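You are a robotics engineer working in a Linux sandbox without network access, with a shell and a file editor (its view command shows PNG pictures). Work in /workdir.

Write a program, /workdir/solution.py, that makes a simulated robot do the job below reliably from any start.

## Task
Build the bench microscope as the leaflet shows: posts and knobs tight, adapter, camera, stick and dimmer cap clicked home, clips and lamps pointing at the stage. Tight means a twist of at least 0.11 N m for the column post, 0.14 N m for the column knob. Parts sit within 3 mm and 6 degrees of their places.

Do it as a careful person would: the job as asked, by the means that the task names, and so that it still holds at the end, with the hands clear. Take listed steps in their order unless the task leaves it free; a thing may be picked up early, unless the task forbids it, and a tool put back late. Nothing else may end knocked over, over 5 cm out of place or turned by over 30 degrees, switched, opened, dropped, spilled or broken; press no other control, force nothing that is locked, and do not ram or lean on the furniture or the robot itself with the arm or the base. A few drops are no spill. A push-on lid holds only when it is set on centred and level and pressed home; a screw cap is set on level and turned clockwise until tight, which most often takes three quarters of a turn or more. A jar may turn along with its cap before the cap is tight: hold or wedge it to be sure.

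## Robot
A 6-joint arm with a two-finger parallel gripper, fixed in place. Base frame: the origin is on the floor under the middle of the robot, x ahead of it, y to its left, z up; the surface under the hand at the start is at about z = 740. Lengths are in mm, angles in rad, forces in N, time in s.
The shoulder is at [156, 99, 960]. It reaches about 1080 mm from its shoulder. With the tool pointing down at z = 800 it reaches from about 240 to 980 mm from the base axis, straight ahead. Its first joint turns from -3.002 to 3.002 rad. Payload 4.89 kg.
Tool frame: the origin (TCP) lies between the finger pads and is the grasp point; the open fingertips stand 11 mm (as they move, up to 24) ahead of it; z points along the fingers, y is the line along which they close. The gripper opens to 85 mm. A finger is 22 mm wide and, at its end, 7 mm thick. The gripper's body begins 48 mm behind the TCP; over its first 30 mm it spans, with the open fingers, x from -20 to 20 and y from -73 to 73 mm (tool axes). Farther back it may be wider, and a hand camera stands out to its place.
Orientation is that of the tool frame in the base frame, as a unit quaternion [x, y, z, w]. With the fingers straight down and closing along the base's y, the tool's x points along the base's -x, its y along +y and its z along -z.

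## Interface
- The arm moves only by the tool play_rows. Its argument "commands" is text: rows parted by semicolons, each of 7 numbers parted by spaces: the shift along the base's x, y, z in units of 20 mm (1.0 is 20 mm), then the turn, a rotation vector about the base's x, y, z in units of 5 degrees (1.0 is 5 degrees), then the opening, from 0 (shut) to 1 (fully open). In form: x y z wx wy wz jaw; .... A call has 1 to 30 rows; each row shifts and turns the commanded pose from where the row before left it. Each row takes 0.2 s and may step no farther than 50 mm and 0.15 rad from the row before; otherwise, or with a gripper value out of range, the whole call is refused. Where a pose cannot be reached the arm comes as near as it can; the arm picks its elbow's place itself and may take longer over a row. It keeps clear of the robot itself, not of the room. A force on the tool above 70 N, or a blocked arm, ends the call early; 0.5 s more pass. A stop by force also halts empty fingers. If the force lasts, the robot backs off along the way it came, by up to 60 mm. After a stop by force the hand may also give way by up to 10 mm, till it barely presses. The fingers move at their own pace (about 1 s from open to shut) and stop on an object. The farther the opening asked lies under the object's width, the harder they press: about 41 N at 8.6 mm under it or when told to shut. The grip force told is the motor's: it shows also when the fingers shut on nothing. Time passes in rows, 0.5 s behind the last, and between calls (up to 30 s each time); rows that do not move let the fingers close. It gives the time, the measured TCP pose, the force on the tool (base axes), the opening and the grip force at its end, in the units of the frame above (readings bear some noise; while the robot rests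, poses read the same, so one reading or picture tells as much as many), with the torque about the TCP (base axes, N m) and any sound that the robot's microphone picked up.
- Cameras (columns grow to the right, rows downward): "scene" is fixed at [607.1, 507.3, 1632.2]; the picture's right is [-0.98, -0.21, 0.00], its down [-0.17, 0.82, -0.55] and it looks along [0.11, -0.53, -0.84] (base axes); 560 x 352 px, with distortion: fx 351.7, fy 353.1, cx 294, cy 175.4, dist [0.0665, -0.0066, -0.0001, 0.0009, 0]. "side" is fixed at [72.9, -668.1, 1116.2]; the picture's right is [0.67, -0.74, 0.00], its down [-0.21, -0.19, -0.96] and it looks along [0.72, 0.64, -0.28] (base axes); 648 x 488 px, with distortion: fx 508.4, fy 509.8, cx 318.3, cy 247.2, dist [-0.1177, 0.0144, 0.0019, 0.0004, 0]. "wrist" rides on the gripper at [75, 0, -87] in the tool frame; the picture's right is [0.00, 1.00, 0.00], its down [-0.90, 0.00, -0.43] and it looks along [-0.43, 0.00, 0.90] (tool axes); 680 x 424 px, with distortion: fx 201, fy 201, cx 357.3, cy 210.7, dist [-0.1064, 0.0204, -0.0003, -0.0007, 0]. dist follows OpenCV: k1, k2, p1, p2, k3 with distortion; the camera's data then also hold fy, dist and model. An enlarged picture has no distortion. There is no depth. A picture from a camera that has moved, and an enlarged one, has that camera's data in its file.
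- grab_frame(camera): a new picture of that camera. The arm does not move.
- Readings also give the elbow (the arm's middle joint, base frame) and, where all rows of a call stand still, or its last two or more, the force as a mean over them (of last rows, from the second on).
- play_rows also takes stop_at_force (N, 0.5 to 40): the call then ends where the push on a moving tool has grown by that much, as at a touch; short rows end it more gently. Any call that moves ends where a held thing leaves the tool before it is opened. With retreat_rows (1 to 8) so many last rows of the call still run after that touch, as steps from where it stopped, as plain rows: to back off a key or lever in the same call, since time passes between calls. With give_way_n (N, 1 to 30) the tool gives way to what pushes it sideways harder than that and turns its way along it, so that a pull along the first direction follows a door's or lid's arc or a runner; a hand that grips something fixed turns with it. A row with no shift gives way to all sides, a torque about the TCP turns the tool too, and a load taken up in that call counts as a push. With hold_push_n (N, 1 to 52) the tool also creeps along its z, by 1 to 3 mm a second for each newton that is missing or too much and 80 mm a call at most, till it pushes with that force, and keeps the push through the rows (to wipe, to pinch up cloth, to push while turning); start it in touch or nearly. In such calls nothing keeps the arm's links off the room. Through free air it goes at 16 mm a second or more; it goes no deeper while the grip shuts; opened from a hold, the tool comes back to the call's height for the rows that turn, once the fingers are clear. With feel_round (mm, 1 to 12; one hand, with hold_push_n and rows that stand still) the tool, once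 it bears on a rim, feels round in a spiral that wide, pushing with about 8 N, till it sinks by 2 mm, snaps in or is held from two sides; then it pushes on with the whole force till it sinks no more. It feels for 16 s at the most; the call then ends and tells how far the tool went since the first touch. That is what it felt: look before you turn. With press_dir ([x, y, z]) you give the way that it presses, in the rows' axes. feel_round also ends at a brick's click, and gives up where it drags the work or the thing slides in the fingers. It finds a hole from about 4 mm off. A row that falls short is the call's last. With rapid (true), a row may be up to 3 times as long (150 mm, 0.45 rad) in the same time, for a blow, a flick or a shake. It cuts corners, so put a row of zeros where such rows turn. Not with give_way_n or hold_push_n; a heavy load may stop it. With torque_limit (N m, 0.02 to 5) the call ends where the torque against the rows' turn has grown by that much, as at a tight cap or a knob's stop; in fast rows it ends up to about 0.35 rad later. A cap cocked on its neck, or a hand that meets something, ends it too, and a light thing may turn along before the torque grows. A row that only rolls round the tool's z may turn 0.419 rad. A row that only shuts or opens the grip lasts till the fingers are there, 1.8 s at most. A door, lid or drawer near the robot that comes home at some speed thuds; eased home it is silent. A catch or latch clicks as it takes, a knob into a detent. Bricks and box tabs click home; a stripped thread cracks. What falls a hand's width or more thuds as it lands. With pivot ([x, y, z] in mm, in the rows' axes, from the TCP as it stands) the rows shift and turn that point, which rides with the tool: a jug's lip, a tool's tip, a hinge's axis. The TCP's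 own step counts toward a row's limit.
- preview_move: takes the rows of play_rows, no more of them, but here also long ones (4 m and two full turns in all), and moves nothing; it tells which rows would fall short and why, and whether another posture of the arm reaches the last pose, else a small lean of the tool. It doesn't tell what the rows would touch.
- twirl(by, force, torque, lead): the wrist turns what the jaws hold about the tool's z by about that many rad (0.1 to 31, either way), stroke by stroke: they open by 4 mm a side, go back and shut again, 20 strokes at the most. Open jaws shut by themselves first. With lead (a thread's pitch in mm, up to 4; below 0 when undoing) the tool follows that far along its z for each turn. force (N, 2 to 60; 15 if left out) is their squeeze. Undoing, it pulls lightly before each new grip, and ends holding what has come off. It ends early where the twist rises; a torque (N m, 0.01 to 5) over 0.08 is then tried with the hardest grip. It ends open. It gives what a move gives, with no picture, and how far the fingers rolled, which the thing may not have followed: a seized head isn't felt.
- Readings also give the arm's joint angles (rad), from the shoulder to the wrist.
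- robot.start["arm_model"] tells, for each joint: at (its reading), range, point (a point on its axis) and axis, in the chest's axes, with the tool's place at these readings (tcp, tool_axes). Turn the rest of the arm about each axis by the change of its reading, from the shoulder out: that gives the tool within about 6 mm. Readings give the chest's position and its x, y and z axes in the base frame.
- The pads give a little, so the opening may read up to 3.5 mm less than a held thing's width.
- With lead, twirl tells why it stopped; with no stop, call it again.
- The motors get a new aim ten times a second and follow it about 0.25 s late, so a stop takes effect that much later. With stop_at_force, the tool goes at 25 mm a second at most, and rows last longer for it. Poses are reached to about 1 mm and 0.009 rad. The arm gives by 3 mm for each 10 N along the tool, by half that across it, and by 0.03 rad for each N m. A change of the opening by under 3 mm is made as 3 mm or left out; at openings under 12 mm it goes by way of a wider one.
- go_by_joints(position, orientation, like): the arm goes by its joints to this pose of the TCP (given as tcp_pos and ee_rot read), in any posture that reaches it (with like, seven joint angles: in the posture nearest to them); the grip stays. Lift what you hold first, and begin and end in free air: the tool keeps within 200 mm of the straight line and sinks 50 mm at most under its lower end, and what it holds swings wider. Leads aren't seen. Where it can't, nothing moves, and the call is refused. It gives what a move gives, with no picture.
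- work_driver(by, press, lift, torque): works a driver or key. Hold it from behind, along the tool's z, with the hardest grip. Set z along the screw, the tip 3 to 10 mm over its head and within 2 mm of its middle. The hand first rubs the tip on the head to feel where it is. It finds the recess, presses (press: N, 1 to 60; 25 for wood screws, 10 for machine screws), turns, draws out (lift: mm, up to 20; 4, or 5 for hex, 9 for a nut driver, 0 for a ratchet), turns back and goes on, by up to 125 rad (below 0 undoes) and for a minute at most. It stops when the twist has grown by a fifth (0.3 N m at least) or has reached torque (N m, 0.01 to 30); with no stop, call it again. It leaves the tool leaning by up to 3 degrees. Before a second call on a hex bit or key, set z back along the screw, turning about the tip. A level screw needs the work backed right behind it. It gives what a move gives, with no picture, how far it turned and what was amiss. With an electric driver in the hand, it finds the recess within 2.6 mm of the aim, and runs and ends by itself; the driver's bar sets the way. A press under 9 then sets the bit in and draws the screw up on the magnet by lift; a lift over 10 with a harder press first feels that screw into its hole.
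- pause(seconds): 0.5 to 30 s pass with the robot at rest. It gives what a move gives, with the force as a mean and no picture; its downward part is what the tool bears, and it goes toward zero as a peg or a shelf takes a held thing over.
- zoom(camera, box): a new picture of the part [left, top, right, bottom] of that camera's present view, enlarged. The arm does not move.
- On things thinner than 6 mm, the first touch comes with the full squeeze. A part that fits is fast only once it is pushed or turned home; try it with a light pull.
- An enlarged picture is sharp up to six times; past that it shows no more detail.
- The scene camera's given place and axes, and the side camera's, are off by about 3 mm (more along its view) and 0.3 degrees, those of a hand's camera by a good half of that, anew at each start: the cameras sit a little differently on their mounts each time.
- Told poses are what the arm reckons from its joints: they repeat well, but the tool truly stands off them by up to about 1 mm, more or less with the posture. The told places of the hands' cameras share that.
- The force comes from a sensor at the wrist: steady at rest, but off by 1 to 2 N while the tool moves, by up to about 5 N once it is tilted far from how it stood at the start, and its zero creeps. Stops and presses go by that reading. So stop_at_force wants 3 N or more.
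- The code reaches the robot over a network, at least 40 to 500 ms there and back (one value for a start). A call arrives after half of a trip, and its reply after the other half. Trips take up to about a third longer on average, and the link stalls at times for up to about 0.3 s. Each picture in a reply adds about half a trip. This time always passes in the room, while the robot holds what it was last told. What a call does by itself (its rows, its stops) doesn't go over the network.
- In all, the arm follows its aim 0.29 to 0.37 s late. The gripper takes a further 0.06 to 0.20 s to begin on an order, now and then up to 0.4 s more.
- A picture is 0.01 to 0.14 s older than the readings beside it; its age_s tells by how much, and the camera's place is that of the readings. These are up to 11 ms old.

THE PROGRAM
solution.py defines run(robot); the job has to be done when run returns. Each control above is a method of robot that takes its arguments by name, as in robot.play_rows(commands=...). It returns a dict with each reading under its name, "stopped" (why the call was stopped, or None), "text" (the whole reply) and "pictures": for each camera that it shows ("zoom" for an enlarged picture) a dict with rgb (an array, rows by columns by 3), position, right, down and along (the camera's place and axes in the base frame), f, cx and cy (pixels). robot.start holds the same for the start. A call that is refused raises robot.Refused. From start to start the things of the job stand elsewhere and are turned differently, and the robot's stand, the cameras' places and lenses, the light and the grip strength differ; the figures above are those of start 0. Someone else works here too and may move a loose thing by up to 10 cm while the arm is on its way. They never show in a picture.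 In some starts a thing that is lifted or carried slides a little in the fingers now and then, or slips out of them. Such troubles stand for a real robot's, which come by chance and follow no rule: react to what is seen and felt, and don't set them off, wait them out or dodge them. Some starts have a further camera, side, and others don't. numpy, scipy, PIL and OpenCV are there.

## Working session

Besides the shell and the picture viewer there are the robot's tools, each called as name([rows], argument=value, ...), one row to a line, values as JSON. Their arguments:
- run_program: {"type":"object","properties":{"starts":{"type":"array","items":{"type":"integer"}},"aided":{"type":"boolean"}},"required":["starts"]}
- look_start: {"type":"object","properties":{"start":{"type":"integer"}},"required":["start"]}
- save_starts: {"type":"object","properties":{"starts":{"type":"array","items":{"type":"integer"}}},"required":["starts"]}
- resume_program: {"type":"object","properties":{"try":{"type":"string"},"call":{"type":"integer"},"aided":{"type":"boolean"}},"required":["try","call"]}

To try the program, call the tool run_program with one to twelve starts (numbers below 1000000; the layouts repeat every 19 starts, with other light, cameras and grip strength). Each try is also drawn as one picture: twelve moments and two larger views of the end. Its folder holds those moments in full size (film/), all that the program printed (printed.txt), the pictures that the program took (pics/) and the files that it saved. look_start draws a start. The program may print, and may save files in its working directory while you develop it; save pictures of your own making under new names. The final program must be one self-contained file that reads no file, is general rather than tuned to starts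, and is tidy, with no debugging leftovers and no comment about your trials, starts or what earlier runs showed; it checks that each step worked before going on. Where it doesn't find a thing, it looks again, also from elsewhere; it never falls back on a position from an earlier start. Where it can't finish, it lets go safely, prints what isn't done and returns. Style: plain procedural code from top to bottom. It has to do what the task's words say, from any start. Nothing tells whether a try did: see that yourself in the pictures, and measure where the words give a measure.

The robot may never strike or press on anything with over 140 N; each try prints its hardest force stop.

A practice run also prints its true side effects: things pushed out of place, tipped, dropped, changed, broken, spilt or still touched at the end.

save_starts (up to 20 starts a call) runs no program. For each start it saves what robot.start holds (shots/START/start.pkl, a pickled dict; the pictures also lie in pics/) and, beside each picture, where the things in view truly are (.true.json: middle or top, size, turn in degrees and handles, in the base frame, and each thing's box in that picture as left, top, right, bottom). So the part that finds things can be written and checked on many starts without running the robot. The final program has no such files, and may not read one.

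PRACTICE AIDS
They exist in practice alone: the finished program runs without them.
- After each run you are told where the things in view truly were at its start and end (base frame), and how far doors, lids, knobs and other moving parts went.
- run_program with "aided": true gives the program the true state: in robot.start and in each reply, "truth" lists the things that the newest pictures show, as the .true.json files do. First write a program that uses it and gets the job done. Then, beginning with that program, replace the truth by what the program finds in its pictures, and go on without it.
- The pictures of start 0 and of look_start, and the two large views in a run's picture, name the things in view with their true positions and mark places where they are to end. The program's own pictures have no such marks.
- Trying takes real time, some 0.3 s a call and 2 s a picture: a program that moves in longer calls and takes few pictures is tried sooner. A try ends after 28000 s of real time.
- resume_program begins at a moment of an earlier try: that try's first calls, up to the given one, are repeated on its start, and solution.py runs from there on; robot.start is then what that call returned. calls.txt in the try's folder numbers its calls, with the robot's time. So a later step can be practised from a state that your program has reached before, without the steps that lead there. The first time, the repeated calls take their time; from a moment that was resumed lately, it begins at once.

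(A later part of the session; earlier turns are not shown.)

View /tmp/a.png

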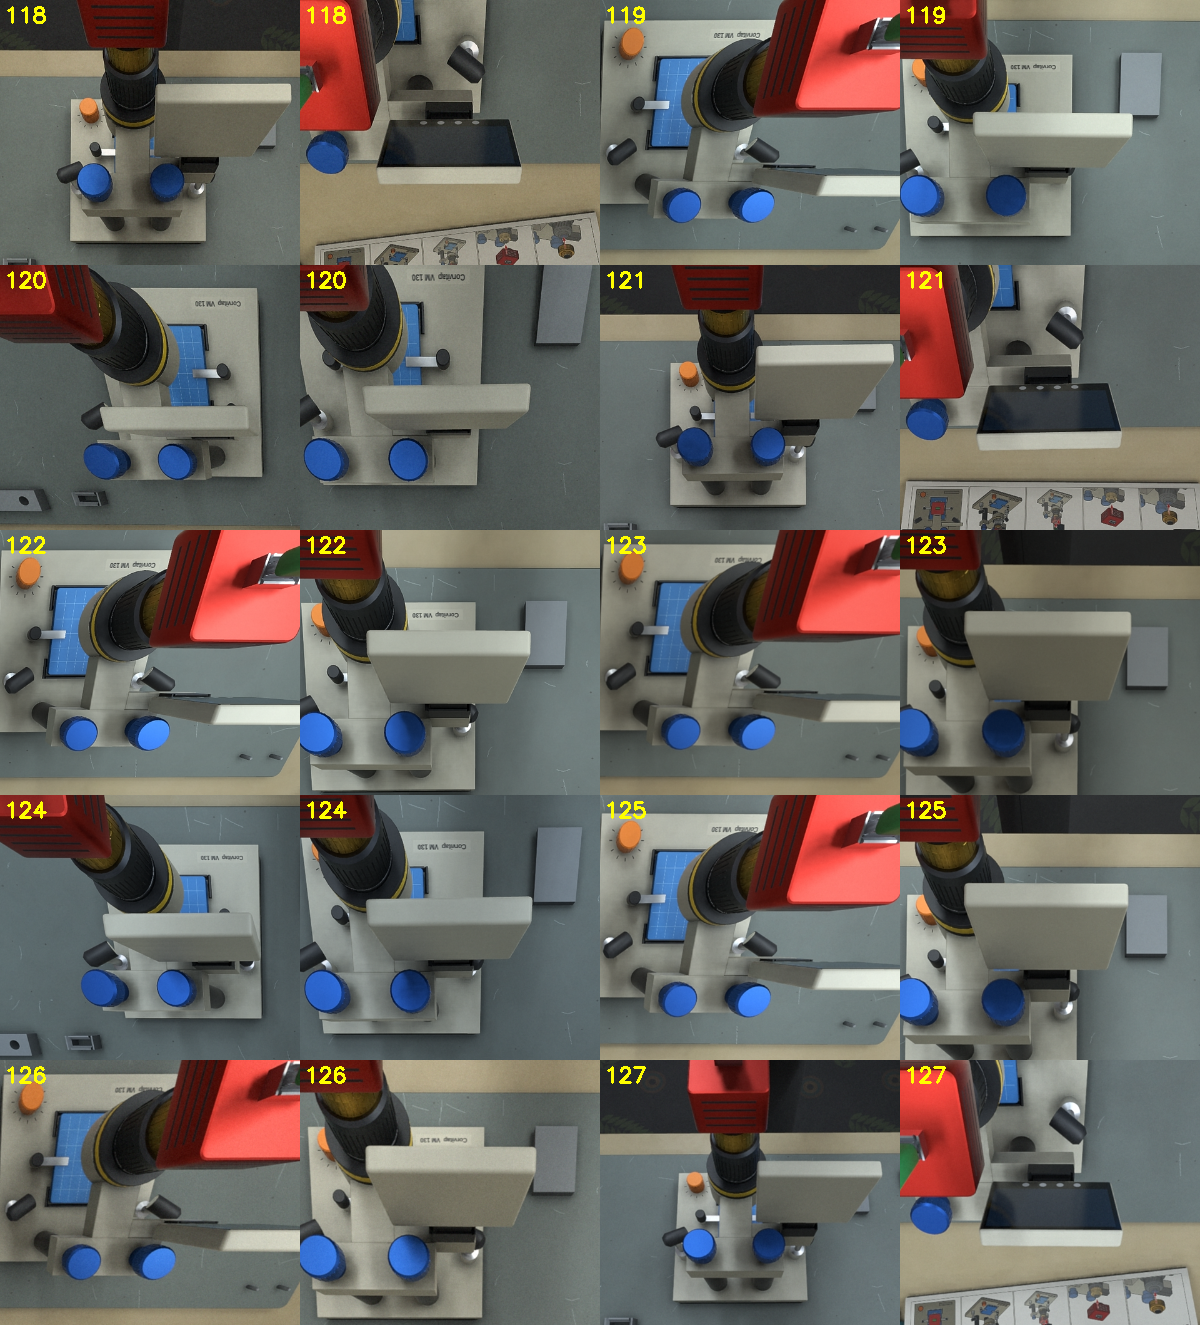

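```bash
cd /workdir/dev; cp -r [0-9][0-9]_*.py /tmp/; mkdir -p bak/v038; cp [0-9][0-9]_*.py tail.py bak/v038/; sed -n '/STEP 2 /,/STEP 4 /p' ../runs/038_start118/log.txt | grep -v "STOCK\|plan [0-9.]*s None" | awk '{ if ($4=="plan") last=$0; else { if (last!="" && $4=="picked") print last; last=""; print } }' | cut -c1-175; grep -B8 -A6 "sink False" ../runs/038_start124/log.txt | grep -v "stop_at_force': 7" | cut -c1-170
```

```text
 256 c140 p50 == STEP 2 stage clip cpu 50 real 411 mem 267
 265 c146 p53 inspect True 0.69 (-128.9 276.0 -5.5 t119 y70) moved 0.5 
 265 c146 p53 plan 0.4s cost 10.7 w10 lean 270 open 16/16 tilt 29/4 at [ -0.  -21.5   4.3] to (-43.4 -225.0 -11.5 t90 y-144)
 287 c155 p54 picked w 10.0 last look q0.72 s1.00 [-0.6 -0.3 -0. ] err [-0.7  0.   0.2]
 291 c157 p54     play_rows {} [-143.9  279.7  139.6] F [-1.4, -1.3, 1.4] w 0.0 stopped in row 6: the held thing left the tool; the commande []
 291 c157 p54 PRINT stage clip: the stage clip slipped out of the fingers; trying again
 384 c214 p82 inspect True 0.71 (-61.4 311.5 -11.0 t90 y127) moved 0.5 
 384 c214 p82 plan 0.3s cost 9.2 w31 lean 277 open 41/41 tilt 3/3 at [-5.2 20.  15.5] to (-67.2 -244.9 -11.5 t90 y44)
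 401 c222 p83 picked w 30.8 last look q0.84 s1.00 [ 0.  -0.2 -0. ] err [-0.5  0.  -0.1]
 405 c225 p84 grip ok w 30.8 0.81 0.82 [-0.   0.6 -0. ] [-0.7 -0.  -0.4]
 408 c226 p84     play_rows {} [ 20.6 -10.2 128.8] F [0.0, -0.1, 0.5] w 0.0 stopped in row 9: the held thing left the tool; the commande []
 408 c226 p84 PRINT stage clip: the stage clip slipped out of the fingers; trying again
 511 c283 p112 inspect True 0.71 (-141.6 296.7 -14.4 t82 y47) moved 0.5 
 511 c283 p112 plan 0.3s cost 12.0 w0 lean 97 open 7/11 tilt 18/12 at [32.1 24.7 18.8] to (-67.2 -244.9 -11.5 t90 y44)
 528 c291 p113 picked w 0.8 last look q0.74 s1.00 [-0.4 -0.1  0. ] err [0.5 0.  0.1]
 533 c294 p114 grip ok w 0.8 0.88 0.88 [-0.2 -0.  -0.1] [0.2 0.3 0. ]
 544 c298 p115 grip ok w 0.8 0.84 0.84 [-0.1  0.  -0. ] [ 0.1  0.1 -0.1]
 548 c300 p115     play_rows {'stop_at_force': 4.5} [ -29.5 -234.4   10.2] F [0.3, 0.0, 1.2] w 0.8 stopped in row 9: TOUCH; the commanded pos []
 562 c309 p118 inspect True 0.71 (-66.6 -244.3 -11.0 t90 y44) moved 1.3 
 562 c309 p118 plan 0.2s cost 11.5 w13 lean 330 open 19/19 tilt 60/30 at [ 0.  16.7 43.4] to (-18.0 -52.0 -10.0 t0 y90)
 579 c317 p119 picked w 12.8 last look q0.74 s1.00 [ 0.6 -0.4 -0. ] err [ 1.   0.  -0.2]
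 583 c320 p120 grip ok w 12.8 0.76 0.76 [-0.2  0.5 -0.1] [ 0.8  0.3 -1.4]
 594 c325 p121 grip ok w 12.8 0.79 0.79 [-0.4 -0.4 -0.2] [ 0.1  0.1 -0.2]
 594 c326 p122 sighted e0.79 s0.64 [0.  0.2 0. ]
 599 c329 p122     play_rows {'stop_at_force': 4.5} [-34.  -52.6  43.9] F [-0.6, -1.3, 2.7] w 12.8 stopped in row 5: TOUCH; the commanded pos []
 601 c330 p122     play_rows {'hold_push_n': 9} [-34.2 -52.6  43.8] F [-1.4, -0.9, 9.6] w 12.8  []
 605 c332 p122     play_rows {'stop_at_force': 7} [-33.3 -52.3  43.8] F [-0.8, -1.6, 2.7] w 12.8 stopped in row 11: TOUCH; the commanded po []
 611 c335 p122     play_rows {'stop_at_force': 4.5} [-35.1 -52.4  33.9] F [-0.7, -1.2, 2.7] w 12.8 stopped in row 5: TOUCH; the commanded pos []
 611 c335 p122 sink True off [-0.7 -0.   1.2] F [-0.7 -1.2  2.7]
 620 c342 p124 inspect True 0.77 (-17.3 -51.8 -9.3 t0 y90) moved 1.0 misfit 0.0 0.7 0.0 -0.4
 620 c342 p124 == STEP 3 stage clip cpu 99 real 743 mem 317
 628 c348 p127 inspect True 0.69 (97.6 120.3 -14.3 t82 y-20) moved 0.8 
 628 c348 p127 plan 0.3s cost 11.9 w0 lean 82 open 7/11 tilt 9/3 at [23.3 23.8 18.8] to (-67.2 -244.9 -11.5 t90 y44)
 646 c356 p128 picked w 0.8 last look q0.75 s1.00 [ 0.  -0.1  0. ] err [ 0.5  0.  -0. ]
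 650 c359 p129 grip ok w 0.8 0.74 0.80 [0.1 0.2 0.1] [ 0.3 -0.5  0.2]
 661 c363 p130 grip ok w 0.8 0.66 0.68 [ 0.1 -0.1  0.1] [ 0.3 -0.4 -0.2]
 663 c364 p130     play_rows {'stop_at_force': 4.5} [ -36.2 -240.7   16.9] F [0.2, -0.1, 0.9] w 0.0 stopped in row 3: the held thing left the tool; the commande []
 663 c364 p130 PRINT stage clip: the stage clip slipped out of the fingers; trying again
 756 c421 p158 inspect True 0.70 (-67.0 -244.9 -11.1 t90 y44) moved 1.7 
 756 c421 p158 plan 0.2s cost 13.2 w13 lean 322 open 19/19 tilt 53/38 at [-4.9 18.3 40.6] to (-18.0 52.0 -10.0 t0 y-90)
 773 c429 p159 picked w 12.8 last look q0.70 s1.00 [ 0.5 -0.6 -0. ] err [-0.1  0.   0.1]
 777 c432 p160 grip ok w 12.8 0.86 0.86 [0.1 0.2 0.1] [ 1.  -0.2 -1.5]
 790 c437 p161 grip ok w 12.8 0.77 0.76 [0.1 0.  0.1] [ 0.2 -0.4 -0.3]
 790 c438 p162 sighted e0.70 s0.50 [ 0.2 -0.4 -0. ]
 792 c439 p162     play_rows {'stop_at_force': 4.5} [-0.4 58.  50.4] F [1.6, -0.2, -0.3] w 0.0 stopped in row 2: the held thing left the tool; the commande []
 792 c439 p162 PRINT stage clip: the stage clip slipped out of the fingers; trying again
 885 c494 p189 inspect True 0.78 (-18.0 51.7 -9.1 t0 y-88) moved 0.4 misfit 0.0 0.9 0.0 1.5
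 885 c494 p189 == STEP 4 column post cpu 132 real 967 mem 326
1535 c721 p187 sink False off [-1.3 -2.  18.8] F [0.8 0.1 4.1]
1538 c724 p188 grip ok w 58.1 0.78 0.77 [ 0.  -0.1 -0. ] [-0.  -0.9  0. ]
1542 c728 p189 grip ok w 58.1 0.79 0.80 [0.2 0.  0.1] [ 0.  -0.3  0. ]
1542 c729 p190 sighted e0.59 s0.39 [-0.2 -0.  -0. ]
1550 c734 p190 sink True off [ 0.3 -0.2 -0.1] F [0.3 0.6 4.3]
1558 c741 p192 inspect True 0.84 (-17.8 -0.3 72.6 t0 y90) moved 0.7 misfit 0.0 -0.6 0.0 0.0
1558 c741 p192 == STEP 14 zoom lens cpu 101 real 2078 mem 303
```

```bash
cd /workdir/dev; ls; cat build.sh; wc -l *_*.py
```

```text
10_head.py
20_solids.py
30_parts.py
35_vision.py
36_search.py
40_arm.py
45_room.py
50_move.py
55_look.py
60_grasp.py
70_work.py
bak
build.sh
cal.pkl
cal0.pkl
cs.pkl
cs.py
cs2.py
cu.py
dimfit.py
dims.py
drops.py
e.py
e0.py
e1.py
ed.py
exp.py
geo.py
gt.py
lg.sh
lib.py
limits.txt
m1.py
m2.py
m3.py
m4.py
mkslips.py
mont.py
old_solids.py
ortho.py
prof.py
pv.py
resume.txt
rp.py
sinks.py
slips.py
sm.sh
t1.py
t10.py
t2.py
t3.py
t4.py
t5.py
t6.py
t7.py
t8.py
t9.py
tail.py
tops.py
tri.py
x0.py
x1.py
#!/bin/bash
cd /workdir/dev; cat [0-9][0-9]_*.py > /workdir/solution.py
[ "$1" = dev ] && cat tail.py >> /workdir/solution.py
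[ -n "$2" ] && cat $2 >> /workdir/solution.py
python -m py_compile /workdir/solution.py && rm -rf /workdir/__pycache__; wc -l /workdir/solution.py
    89 10_head.py
   136 20_solids.py
   204 30_parts.py
   249 35_vision.py
   149 36_search.py
    49 40_arm.py
   120 45_room.py
   141 50_move.py
   261 55_look.py
   239 60_grasp.py
   419 70_work.py
   110 old_solids.py
  2166 total
```

```bash
cd /workdir/dev; ./build.sh; python -m pyflakes /workdir/solution.py; awk '{ if (length($0)>120) n++ } END {print n+0, "lines over 120"}' /workdir/solution.py; sed -n 1,430p /workdir/solution.py
```

```text
2056 /workdir/solution.py
63 lines over 120
"""Builds the bench microscope of the leaflet.

Every part is described as a set of convex solids. The same description serves to find the
part in the wrist camera's pictures and to plan grasps that touch nothing else.
Lengths are in mm, forces in N. Poses are 4x4 matrices in the robot's base frame.
"""
import functools
import math

import cv2
import numpy as np
from scipy.spatial import ConvexHull
from scipy.spatial.transform import Rotation

X, Y, Z = np.eye(3)
DOWN = np.diag([-1.0, 1.0, -1.0])


class Record:
    """A bundle of named values."""

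    def __init__(self, **values):
        vars(self).update(values)


# ---------------------------------------------------------------- geometry

def vec(*values):
    return np.array(values, float)


def unit(v):
    return v / np.maximum(np.linalg.norm(v, axis=-1, keepdims=True), 1e-12)


def turn(axis, degrees):
    return Rotation.from_rotvec(np.multiply.outer(np.radians(degrees), axis)).as_matrix()


def pose(place=(0, 0, 0), rotation=np.eye(3)):
    place, rotation = np.asarray(place, float), np.asarray(rotation, float)
    result = np.zeros(np.broadcast_shapes(place.shape[:-1], rotation.shape[:-2]) + (4, 4))
    result[..., :3, :3], result[..., :3, 3], result[..., 3, 3] = rotation, place, 1
    return result


def inverse(T):
    back = np.swapaxes(T[..., :3, :3], -1, -2)
    return pose(-(back @ T[..., :3, 3:])[..., 0], back)


def apply(T, points):
    if np.ndim(points) == 1:
        return T[..., :3, :3] @ points + T[..., :3, 3]
    return points @ np.swapaxes(T[..., :3, :3], -1, -2) + T[..., None, :3, 3]


def shifted(T, offset):
    return pose(T[..., :3, 3] + offset, T[..., :3, :3])


def angle_between(a, b):
    return np.degrees(np.arccos(np.clip(np.sum(unit(a) * unit(b), -1), -1, 1)))


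def rotation_onto(a, b):
    """The smallest rotation that takes direction a to direction b."""
    axis = np.cross(a, b)
    if np.linalg.norm(axis) < 1e-9:
        axis = np.cross(a, X if abs(unit(a)[0]) < 0.9 else Y)
    return turn(unit(axis), angle_between(a, b))


def heading(v):
    return np.degrees(np.arctan2(v[..., 1], v[..., 0]))


def wrapped(degrees, period=360):
    return (degrees + period / 2) % period - period / 2


def directions(count):
    """Directions spread evenly over the sphere."""
    k = np.arange(count) + 0.5
    z = 1 - 2 * k / count
    around = k * math.pi * (3 - math.sqrt(5))
    return np.stack([np.sqrt(1 - z * z) * np.cos(around), np.sqrt(1 - z * z) * np.sin(around), z], 1)


# ---------------------------------------------------------------- solids

def solid(stuff, corners):
    """A convex body of one colour."""
    hull = ConvexHull(corners)
    planes = hull.equations[np.unique(hull.equations.round(5), axis=0, return_index=True)[1]]
    return Record(stuff=stuff, hull=hull, planes=planes, corners=corners[hull.vertices], **bounds(corners))


def bounds(corners):
    middle = (corners.min(0) + corners.max(0)) / 2
    return dict(middle=middle, radius=np.linalg.norm(corners - middle, axis=1).max())


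def lathe(stuff, profile, at=(0, 0, 0), lean=np.eye(3), sides=36):
    """A body of revolution; the profile lists (diameter, height)."""
    a = np.arange(sides) * 2 * math.pi / sides
    rings = [np.stack([d / 2 * np.cos(a), d / 2 * np.sin(a), np.full(sides, z)], 1) for d, z in profile]
    return solid(stuff, np.vstack(rings) @ lean.T + at)


def rod(stuff, diameter, low, high, at=(0, 0, 0)):
    return lathe(stuff, [(diameter, low), (diameter, high)], at)


def disc(stuff, diameter, at, lean=np.eye(3)):
    """A hole or mark on a face, seen as a flat patch."""
    return lathe(stuff, [(diameter, -0.12), (diameter, 0.12)], at, lean)


def block(stuff, xs, ys, zs, rounding=0.0):
    """A box, its upright edges rounded."""
    arc = np.radians(np.linspace(0, 90, 5))
    plan = [(x + sx * rounding * (math.cos(t) - 1), y + sy * rounding * (math.sin(t) - 1))
            for x, sx in zip(sorted(xs), (-1, 1)) for y, sy in zip(sorted(ys), (-1, 1)) for t in arc]
    return solid(stuff, np.unique([(x, y, z) for x, y in plan for z in zs], axis=0).astype(float))


def depth_outside(solids, points):
    """For each point roughly its distance from the solids, negative inside."""
    depth = np.full(points.shape[:-1], np.inf)
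    for s in solids:
        depth = np.minimum(depth, (points @ s.planes[:, :3].T + s.planes[:, 3]).max(-1))
    return depth


def hidden(solids, points, eye, margin=-0.05):
    """Which points the solids, grown by the margin, hide from the eye."""
    result = np.zeros(len(points), bool)
    rays = eye - points
    way = unit(rays)
    for s in solids:
        to_middle = s.middle - points
        near = np.sum(to_middle ** 2, 1) - np.sum(to_middle * way, 1) ** 2 < (s.radius + abs(margin)) ** 2
        near &= ~result
        if near.any():
            gap = points[near] @ s.planes[:, :3].T + s.planes[:, 3] - margin
            speed = rays[near] @ s.planes[:, :3].T
            t = -gap / np.where(np.abs(speed) < 1e-9, 1e-9, speed)
            enter = np.where(speed <= -1e-9, t, 0).max(1)
            leave = np.where(speed > -1e-9, t, 1).min(1)
            result[near] = np.maximum(enter, 0) < np.minimum(leave, 1)
    return result


def edge_samples(body, spacing, random):
    """Rows of: a point on an edge, the edge's direction and the normals of its two faces."""
    hull = body.hull
    face, k = np.nonzero(hull.neighbors > np.arange(len(hull.neighbors))[:, None])
    left, right = hull.equations[face, :3], hull.equations[hull.neighbors[face, k], :3]
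    a, b = hull.points[hull.simplices[face, (k + 1) % 3]], hull.points[hull.simplices[face, (k + 2) % 3]]
    counts = (np.linalg.norm(b - a, axis=1) / spacing + random.random(len(a))).astype(int)
    counts[np.sum(left * right, 1) > 0.99999] = 0
    t = np.concatenate([(np.arange(n) + 0.5) / max(n, 1) for n in counts])[:, None]
    rows = np.repeat(np.hstack([a, b - a, left, right]), counts, 0)
    return np.hstack([rows[:, :3] + t * rows[:, 3:6], unit(rows[:, 3:6]), rows[:, 6:]])


def skin_samples(body, spacing, random):
    """Rows of: a point on the surface, its normal and the index of its colour."""
    triangles = body.hull.points[body.hull.simplices]
    areas = np.linalg.norm(np.cross(triangles[:, 1] - triangles[:, 0], triangles[:, 2] - triangles[:, 0]), axis=1) / 2
    faces = random.choice(len(areas), int(areas.sum() / spacing ** 2) + 2, p=areas / areas.sum())
    points = np.einsum('nk,nkc->nc', random.dirichlet(np.ones(3), len(faces)), triangles[faces])
    return np.column_stack([points, body.hull.equations[faces, :3], np.full(len(faces), STUFFS.index(body.stuff))])


def shape(solids):
    """Samples the edges and the skin of a set of solids."""
    corners = np.vstack([s.corners for s in solids])
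    spacing = math.sqrt(bounds(corners)['radius']) / 6
    random = np.random.default_rng(0)
    edges, skin = [], []
    for body in solids:
        others = [s for s in solids if s is not body]
        alike = [s for s in others if s.stuff == body.stuff]
        rows = edge_samples(body, spacing, random)
        point, left, right = rows[:, :3], rows[:, 6:9], rows[:, 9:]
        seam = np.minimum(depth_outside(alike, point + 0.3 * left - 0.15 * right),
                          depth_outside(alike, point + 0.3 * right - 0.15 * left)) < 0
        edges.append(rows[(depth_outside(others, point) > -0.05) & ~seam])
        rows = skin_samples(body, 2.2 * spacing, random)
        skin.append(rows[depth_outside(others, rows[:, :3]) > 0.01])
    edges, skin = np.vstack(edges), np.vstack(skin)
    return Record(solids=solids, edges=edges, skin=skin, crease=np.sum(edges[:, 6:9] * edges[:, 9:], 1) < 0.5,
                  points=np.vstack([edges[:, :3], skin[:, :3]]), corners=corners[ConvexHull(corners).vertices],
                  **bounds(corners))


def spread(index, count):
    return index[np.linspace(0, len(index) - 1, count).astype(int)] if len(index) else index


def outline(kind, eye, limit):
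    """The edge samples that show from the eye, which is given in the part's frame."""
    rays = eye - kind.edges[:, :3]
    left, right = np.sum(rays * kind.edges[:, 6:9], 1) > 0, np.sum(rays * kind.edges[:, 9:], 1) > 0
    return unhidden(kind, kind.edges[(left != right) | (kind.crease & left)], eye, limit)


def frontality(kind, eye):
    """For each skin sample, the cosine of the angle at which the eye sees it."""
    return np.sum(unit(eye - kind.skin[:, :3]) * kind.skin[:, 3:6], 1)


def facing(kind, eye, limit, least=0.4):
    """The skin samples that show from the eye."""
    return unhidden(kind, kind.skin[frontality(kind, eye) > least], eye, limit)


def unhidden(kind, samples, eye, limit):
    samples = spread(samples, min(len(samples), 2 * limit))
    samples = samples[~hidden(kind.solids, samples[:, :3], eye)]
    return spread(samples, min(len(samples), limit))


# ---------------------------------------------------------------- the parts

# Colours as multiples of the mat's colour: a pixel may be any of a stuff's tints, lit within its range.
COLOURS = {
    'mat': ([(1, 1, 1)], 0.5, 1.3),
    'table': ([(1.18, 1, 0.83)], 0.7, 1.7),
    'black': ([(1.03, 1, 1.06), (1.1, 1, 0.94)], 0.05, 0.78),
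    'metal': ([(1.08, 1, 1.03), (1.14, 1, 0.9), (1, 1, 1)], 0.5, 2.6),
    'grey': ([(1.04, 1, 1.045)], 0.55, 1.55),
    'cream': ([(1.1, 1, 0.94)], 0.7, 2.1),
    'orange': ([(1.82, 1, 0.49)], 0.5, 1.5),
    'red': ([(3.9, 1, 0.88), (3, 1, 0.88)], 0.17, 0.8),
    'green': ([(0.52, 1, 0.64)], 0.55, 1.7),
    'gold': ([(1.27, 1, 0.4), (1.45, 1, 0.5)], 0.5, 1.9),
    'blue': ([(0.53, 1, 1.93)], 0.28, 1.2),
    'sky': ([(0.63, 1, 1.48)], 0.7, 1.55),
    'screen': ([(0.8, 1, 1.28), (1.03, 1, 1.04)], 0.2, 0.6),
    'any': ([], 0, 0),
}
STUFFS = list(COLOURS)

TABLE_GUESS, BASE_OVER_MAT, BASE_OVER_TABLE = 740, 18, 26
STAGE, SHAFT = vec(-18, 0, 0), vec(-71.4, -62.1, 0)
STUDS = [vec(68, side * 30, 0) for side in (-1, 1)]
CLIP_HOLES = [vec(-18, side * 52, 0) for side in (-1, 1)]
LAMP_HOLES = [vec(30, side * 74, 0) for side in (-1, 1)]
ARM_RING, ARM_SLOT = vec(-86, 0, 0), vec(-24.6, 59.1, 20)


def barrel(diameter, low, high, at=(0, 0, 0), lean=np.eye(3), risk=0):
    """Where a round part can be pinched, from any side."""
    return Record(width=diameter, axes=turn(Z, np.arange(0, 360, 15)) @ Y @ lean.T, rolls=lean[:, 2], risk=risk,
                  touch=np.outer(np.arange(low + 0.5, high), lean[:, 2]) + at)


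def flats(axis, width, corner, *sides, risk=0):
    """Where a part can be pinched along one axis: on a rectangle halfway between its faces, or on a line that it may roll about."""
    touch = np.array([corner], float)
    for side in map(np.array, sides):
        count = math.ceil(np.linalg.norm(side) / len(sides))
        touch = (touch[:, None] + np.outer((np.arange(count) + 0.5) / count, side)).reshape(-1, 3)
    return Record(width=width, axes=np.array([axis, -axis]), touch=touch, rolls=unit(side) * (len(sides) == 1), risk=risk)


def ends(length, across, risk=3):
    """Where a round part can be pinched from end to end; across is the diameter of the smaller face."""
    return flats(Z, length, (-0.35 * across, -0.35 * across, length / 2), 0.7 * across * X, 0.7 * across * Y, risk=risk)


def kind_of(solids, key, period=360, grips=(), weight=None, rests=(), count=1, perch=0, reversible=False, holder=None):
    """A kind of thing, upright along its z.

    key is the index of its most telling solid and period the turn about z after which it looks
    the same (0 if it is round). weight is its centre of mass; rests are the directions, besides
    its -z, that may point down when it lies about. perch is the height of a stand that it may be on,
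    and holder the peg or socket that may be left on the mat where it has stood.
    """
    kind = shape(solids)
    kind.key, kind.period, kind.grips = solids[key], period, grips
    kind.weight = kind.middle if weight is None else vec(*weight)
    kind.rests = unit(np.array([-Z, *rests], float))
    kind.count, kind.perches, kind.reversible = count, sorted({0, perch}), reversible
    kind.holder, kind.sights, kind.pinches = holder and shape([holder]), {}, {}
    return kind


def base_plate():
    solids = [block('cream', (-94, 94), (-89, 89), (-12, 0)), lathe('metal', [(6, 0), (6, 9), (4, 10)], SHAFT)]
    solids += [lathe('metal', [(6, 0), (6, 10.5), (3, 12)], at) for at in STUDS]
    solids += [disc('black', 6.5, at) for at in CLIP_HOLES] + [disc('black', 12.5, at) for at in LAMP_HOLES]
    for end, way in ((-64, 1), (28.2, -1)):
        solids.append(block('black', (end, end + 3.5 * way), (-34.1, 34.1), (0, 2)))
        solids += [block('black', (end, end + 22 * way), (30.7 * side, 34.1 * side), (0, 2)) for side in (-1, 1)]
    return kind_of(solids, 0, perch=14)


def lens_arm():
    solids = [block('cream', (-62.5, -16), (-16, 16), (0, 20)), block('cream', (-17, 17), (-46, 46), (0, 20)),
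              rod('cream', 58, 0, 20, ARM_RING), block('cream', (-32, -16), (15, 75.7), (0, 20)),
              block('black', (-31.6, -17.6), (43.1, 75.1), (20, 34)),
              block('any', (-29, -20.2), (45.7, 72.5), (33.9, 34.1)), disc('any', 44.6, ARM_RING + 20 * Z)]
    solids += [disc('any', 16.8, (0, side * 30, 20)) for side in (-1, 1)]
    return kind_of(solids, 0, 360, [flats(Y, 32, (-58, 0, 0), 24 * X, 20 * Z), flats(X, 34, (0, -46, 0), 28 * Y, 20 * Z)],
                   (-29, 9, 10))


def side_lamp():
    lean = turn(Y, 110)
    solids = [lathe('black', [(10, -11.5), (16, -7.5), (16, 17)], 62 * Z, lean), rod('metal', 8, 28, 62),
              lathe('metal', [(18, 11), (18, 27.4), (8, 29.5)]), lathe('metal', [(10, 0), (12, 2), (12, 11)]),
              disc('any', 13, 62 * Z + 17 * lean[:, 2], lean)]
    grips = [barrel(16, -7.5, 16.5, 62 * Z, lean, risk=1), barrel(18, 11, 27, risk=1.5), barrel(8, 31, 52, risk=1.5),
             flats(Z, 72, (-6, -2, 36), 4 * X, 4 * Y, risk=4)]
    return kind_of(solids, 0, 360, grips, (1, 0, 34), [Y, -Y], count=2, perch=3)


def stage_clip():
    solids = [lathe('black', [(13, 19.2), (13, 30), (11, 31)]), block('metal', (-4, 35.5), (-4, 4), (18.4, 19.2)),
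              rod('metal', 10, 10, 18.4), lathe('metal', [(4, 0), (6, 1), (6, 10)])]
    rests = [(0.07, 1, 0), (0.07, -1, 0), (0.48, 0, -0.88), (0.37, 0, 0.93), Z, (-1, 0, -0.18),
             (0.06, 0.9, 0.4), (0.06, -0.9, 0.4), (0.2, 0.9, -0.35), (0.2, -0.9, -0.35)]
    grips = [barrel(13, 19.2, 30), barrel(10, 10, 18), barrel(6, 1, 10),
             ends(31, 5.5, 0), flats(Z, 0.8, (8, -4, 18.8), 27 * X, 8 * Y, risk=5)]
    return kind_of(solids, 0, 360, grips, (3, 0, 19), rests, count=2, perch=4)


def small_monitor():
    solids = [block('cream', (-5.7, 6), (-40, 40), (21.3, 77.3), 1), block('screen', (-6, -5), (-39, 39), (22.3, 76.8)),
              block('any', (-4, 4), (-13, 13), (0, 21.3))]
    solids += [disc('metal', 4.5, (-6, y, 27.8), turn(Y, 90)) for y in (-17, -5.7, 5.7, 17)]
    grips = [flats(X, 12, (0, -40, 21.3), 80 * Y, 56 * Z), flats(Y, 80, (-5, 0, 21.3), 10 * X, 56 * Z, risk=2),
             flats(Z, 77.3, (-4, -13, 38.65), 8 * X, 26 * Y, risk=2)]
    return kind_of(solids, 1, 360, grips, (0, 0, 48), [Y, -Y, X, -X], holder=block('grey', (-7, 7), (-16, 16), (0, 14)))


def cleaning_kit():
    """Caps, brush, bottles, blower and box, as they stand on the table beside the mat."""
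    near, far = 402, 474
    return kind_of([rod('any', 25, 0, 23, (-130, near + 1, 0)), rod('any', 28, 0, 14, (-66, near, 0)),
                    lathe('any', [(22, 0), (25, 88), (16, 99)], (0, near, 0)),
                    lathe('any', [(38, 0), (38, 70), (16, 102)], (-140, far, 0)),
                    lathe('any', [(26, 0), (44, 32), (50, 52), (44, 72), (5, 121)], (-66, far - 2, 0)),
                    lathe('any', [(32, 0), (32, 68), (26, 83)], (10, far, 0)),
                    block('any', (56, 97), (far - 13, far + 13), (0, 58))], 0)


def rack(width, length, bore, holes):
    return kind_of([block('grey', (-width / 2, width / 2), (-length / 2, length / 2), (0, 14))]
                   + [disc('black', bore, (0, y, 14)) for y in holes], 0)


def catalogue():
    kinds = {
        'mat': kind_of([block('mat', (-155, 155), (-350, 350), (-0.5, 0), 12)], 0, 180),
        'leaflet': kind_of([solid('any', vec(*[(x, y, z) for x, z in ((0, 0), (60, 108), (150, 0)) for y in (-210, 210)]))], 0),
        'cleaning kit': cleaning_kit(),
        'base': base_plate(),
        'lens arm': lens_arm(),
        'stage plate': kind_of([block('sky', (-42, 42), (-30, 30), (0, 7.4), 3)], 0, 180,
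                               [flats(Y, 60, (-39, 0, 0), 78 * X, 7.4 * Z)], perch=8, reversible=True),
        'camera': kind_of([block('red', (-25, 25), (-25, 25), (8.2, 35.2), 3.5), rod('any', 34, 0, 8.2),
                           block('any', (-4.85, 4.85), (-8.6, 8.6), (35.2, 41.7))], 0, 180,
                          [flats(Y, 50, (-21, 0, 8.2), 42 * X, 27 * Z), flats(X, 50, (0, -21, 8.2), 42 * Y, 27 * Z)],
                          rests=[X, Y, (0.3, 0, 0.95), (0, 0.37, 0.93), (0.75, 0, -0.66), (0, 0.75, -0.66),
                                 (0.35, 0, -0.94), (0, 0.35, -0.94)]),
        'monitor': small_monitor(),
        'ring light': kind_of([rod('black', 58, 20, 32), rod('black', 44, 0, 20), rod('gold', 58.2, 23.7, 28.7),
                               disc('any', 33.2, 32 * Z), disc('any', 33.2, 0 * Z)], 0, 0,
                              [barrel(58, 20, 32), barrel(44, 0, 20), ends(32, 44)], (0, 0, 20),
                              [Z, X, (0.94, 0, -0.33), (0.22, 0, -0.98)]),
        'zoom lens': kind_of([lathe('black', [(42, 46.4), (42, 74.3), (39, 75.8)]), lathe('black', [(28, 0), (32, 2), (32, 46.4)]),
                              lathe('black', [(23, 75.8), (23, 83), (20.4, 84.3)]), disc('any', 16, 84.3 * Z)], 0, 0,
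                             [barrel(42, 47, 74), barrel(32, 2, 46)], (0, 0, 45), [(0.99, 0, -0.12), Z]),
        'spacer tube': kind_of([rod('black', 26, 0, 74), disc('any', 17, 74 * Z), disc('any', 17, 0 * Z)], 0, 0,
                               [barrel(26, 0, 74), ends(74, 26)], rests=[X], count=2, reversible=True,
                               holder=rod('grey', 16, 0, 10)),
        'adapter': kind_of([rod('gold', 34.2, 0, 15), lathe('gold', [(23, 15), (23, 20.8), (20, 22.3)]),
                            disc('any', 16, 22.3 * Z), disc('any', 23.6, 0 * Z)], 0, 0,
                           [barrel(34, 0, 15), barrel(23, 15, 21), ends(22.3, 20)], rests=[X, Z]),
        'dimmer cap': kind_of([lathe('orange', [(22, 0), (22, 15.3), (20, 16.3)]), disc('any', 6.6, 0 * Z)], 0, 0,
                              [barrel(22, 0, 15), ends(16.3, 20)], rests=[X, Z]),
        'column knob': kind_of([lathe('blue', [(28, 12), (28, 22.2), (25, 23.7)]), rod('blue', 20, 0, 12),
                                disc('any', 7, 0 * Z)], 0, 0, [barrel(28, 12, 22), barrel(20, 0, 12), ends(23.7, 20)], (0, 0, 14),
                               [X, Z, (0.95, 0, -0.31)], count=2),
        'stick': kind_of([block('green', (-4, 4), (-8.5, 8.5), (10, 36), 2.5), block('metal', (-2.25, 2.25), (-6, 6), (0, 10))],
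                         0, 180, [flats(X, 8, (0, -6, 15), 12 * Y, 21 * Z), flats(Y, 17, (-2, 0, 15), 4 * X, 21 * Z), ends(36, 6)],
                         rests=[X, Y], holder=block('grey', (-4.5, 4.5), (-8.5, 8.5), (0, 8))),
        'lamp rack': rack(30, 100, 12.5, (-30, 30)),
        'clip rack': rack(30, 80, 6.5, (-20, 25)),
        'side lamp': side_lamp(),
        'column post': kind_of([lathe('metal', [(16, 0), (16, 91.5), (13, 93)]), lathe('metal', [(6, 93), (6, 103.5), (3, 105)]),
                                disc('any', 13.4, 93 * Z), disc('any', 3.6, 105 * Z)],
                               0, 0, [barrel(16, 0, 91)], (0, 0, 47), [X], count=2, holder=rod('grey', 6, 0, 12)),
        'stage clip': stage_clip(),
        'peg': kind_of([rod('grey', 16, 0, 10)], 0, 0, count=2),
        'stand': kind_of([block('grey', (-32, 32), (-22, 22), (0, 8))], 0, 180),
    }
    for name, kind in kinds.items():
        kind.name = name
    return kinds


@functools.lru_cache(64)
def gripper(width):
    """The hand at an opening, in the tool's frame: pads, fingers, links, body and camera."""
    inner, tip = width / 2, fingertip(width)
    solids = []
    for side in (-1, 1):
        pad = [(x, side * y, z) for x, z in ((11, tip - 37.5), (11, tip - 3), (8, tip)) for y in (inner, inner + 7.3)]
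        back = [(8, side * y, z) for y, z in ((inner + 7, tip - 38), (inner + 14, tip - 38), (inner + 14, tip - 11),
                                              (inner + 10, tip - 6.5), (inner + 7, tip - 6.5))]
        link = [(x, side * y, z) for x, y, z in ((14, inner + 1, tip - 42), (12, inner + 15, tip - 37), (9, inner + 32, tip - 49),
                                                 (17, 55 + 0.22 * width, -70), (19.5, 45, -92), (19.5, 7, -75))]
        solids += [solid('black', np.array(part + [(-x, y, z) for x, y, z in part])) for part in (pad, back, link)]
    palm = [(sx * x, sy * y, z) for x, y, z in ((12, 18, -47), (19, 38, -72), (20, 42, -100)) for sx in (-1, 1) for sy in (-1, 1)]
    return solids + [solid('black', np.array(palm, float)), lathe('black', [(80, -96), (90, -200)], sides=8),
                     block('black', (-56, -30), (-16, 16), (-124, -83)), block('black', (37, 96), (-16, 16), (-127, -83))]


def fingertip(width):
    """How far the fingertips stand ahead of the tool's origin."""
    return math.sqrt(57.5 ** 2 - (width / 2 - 5.7) ** 2) - 33
# ---------------------------------------------------------------- matching parts to pictures
python3.13: No module named pyflakes
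```

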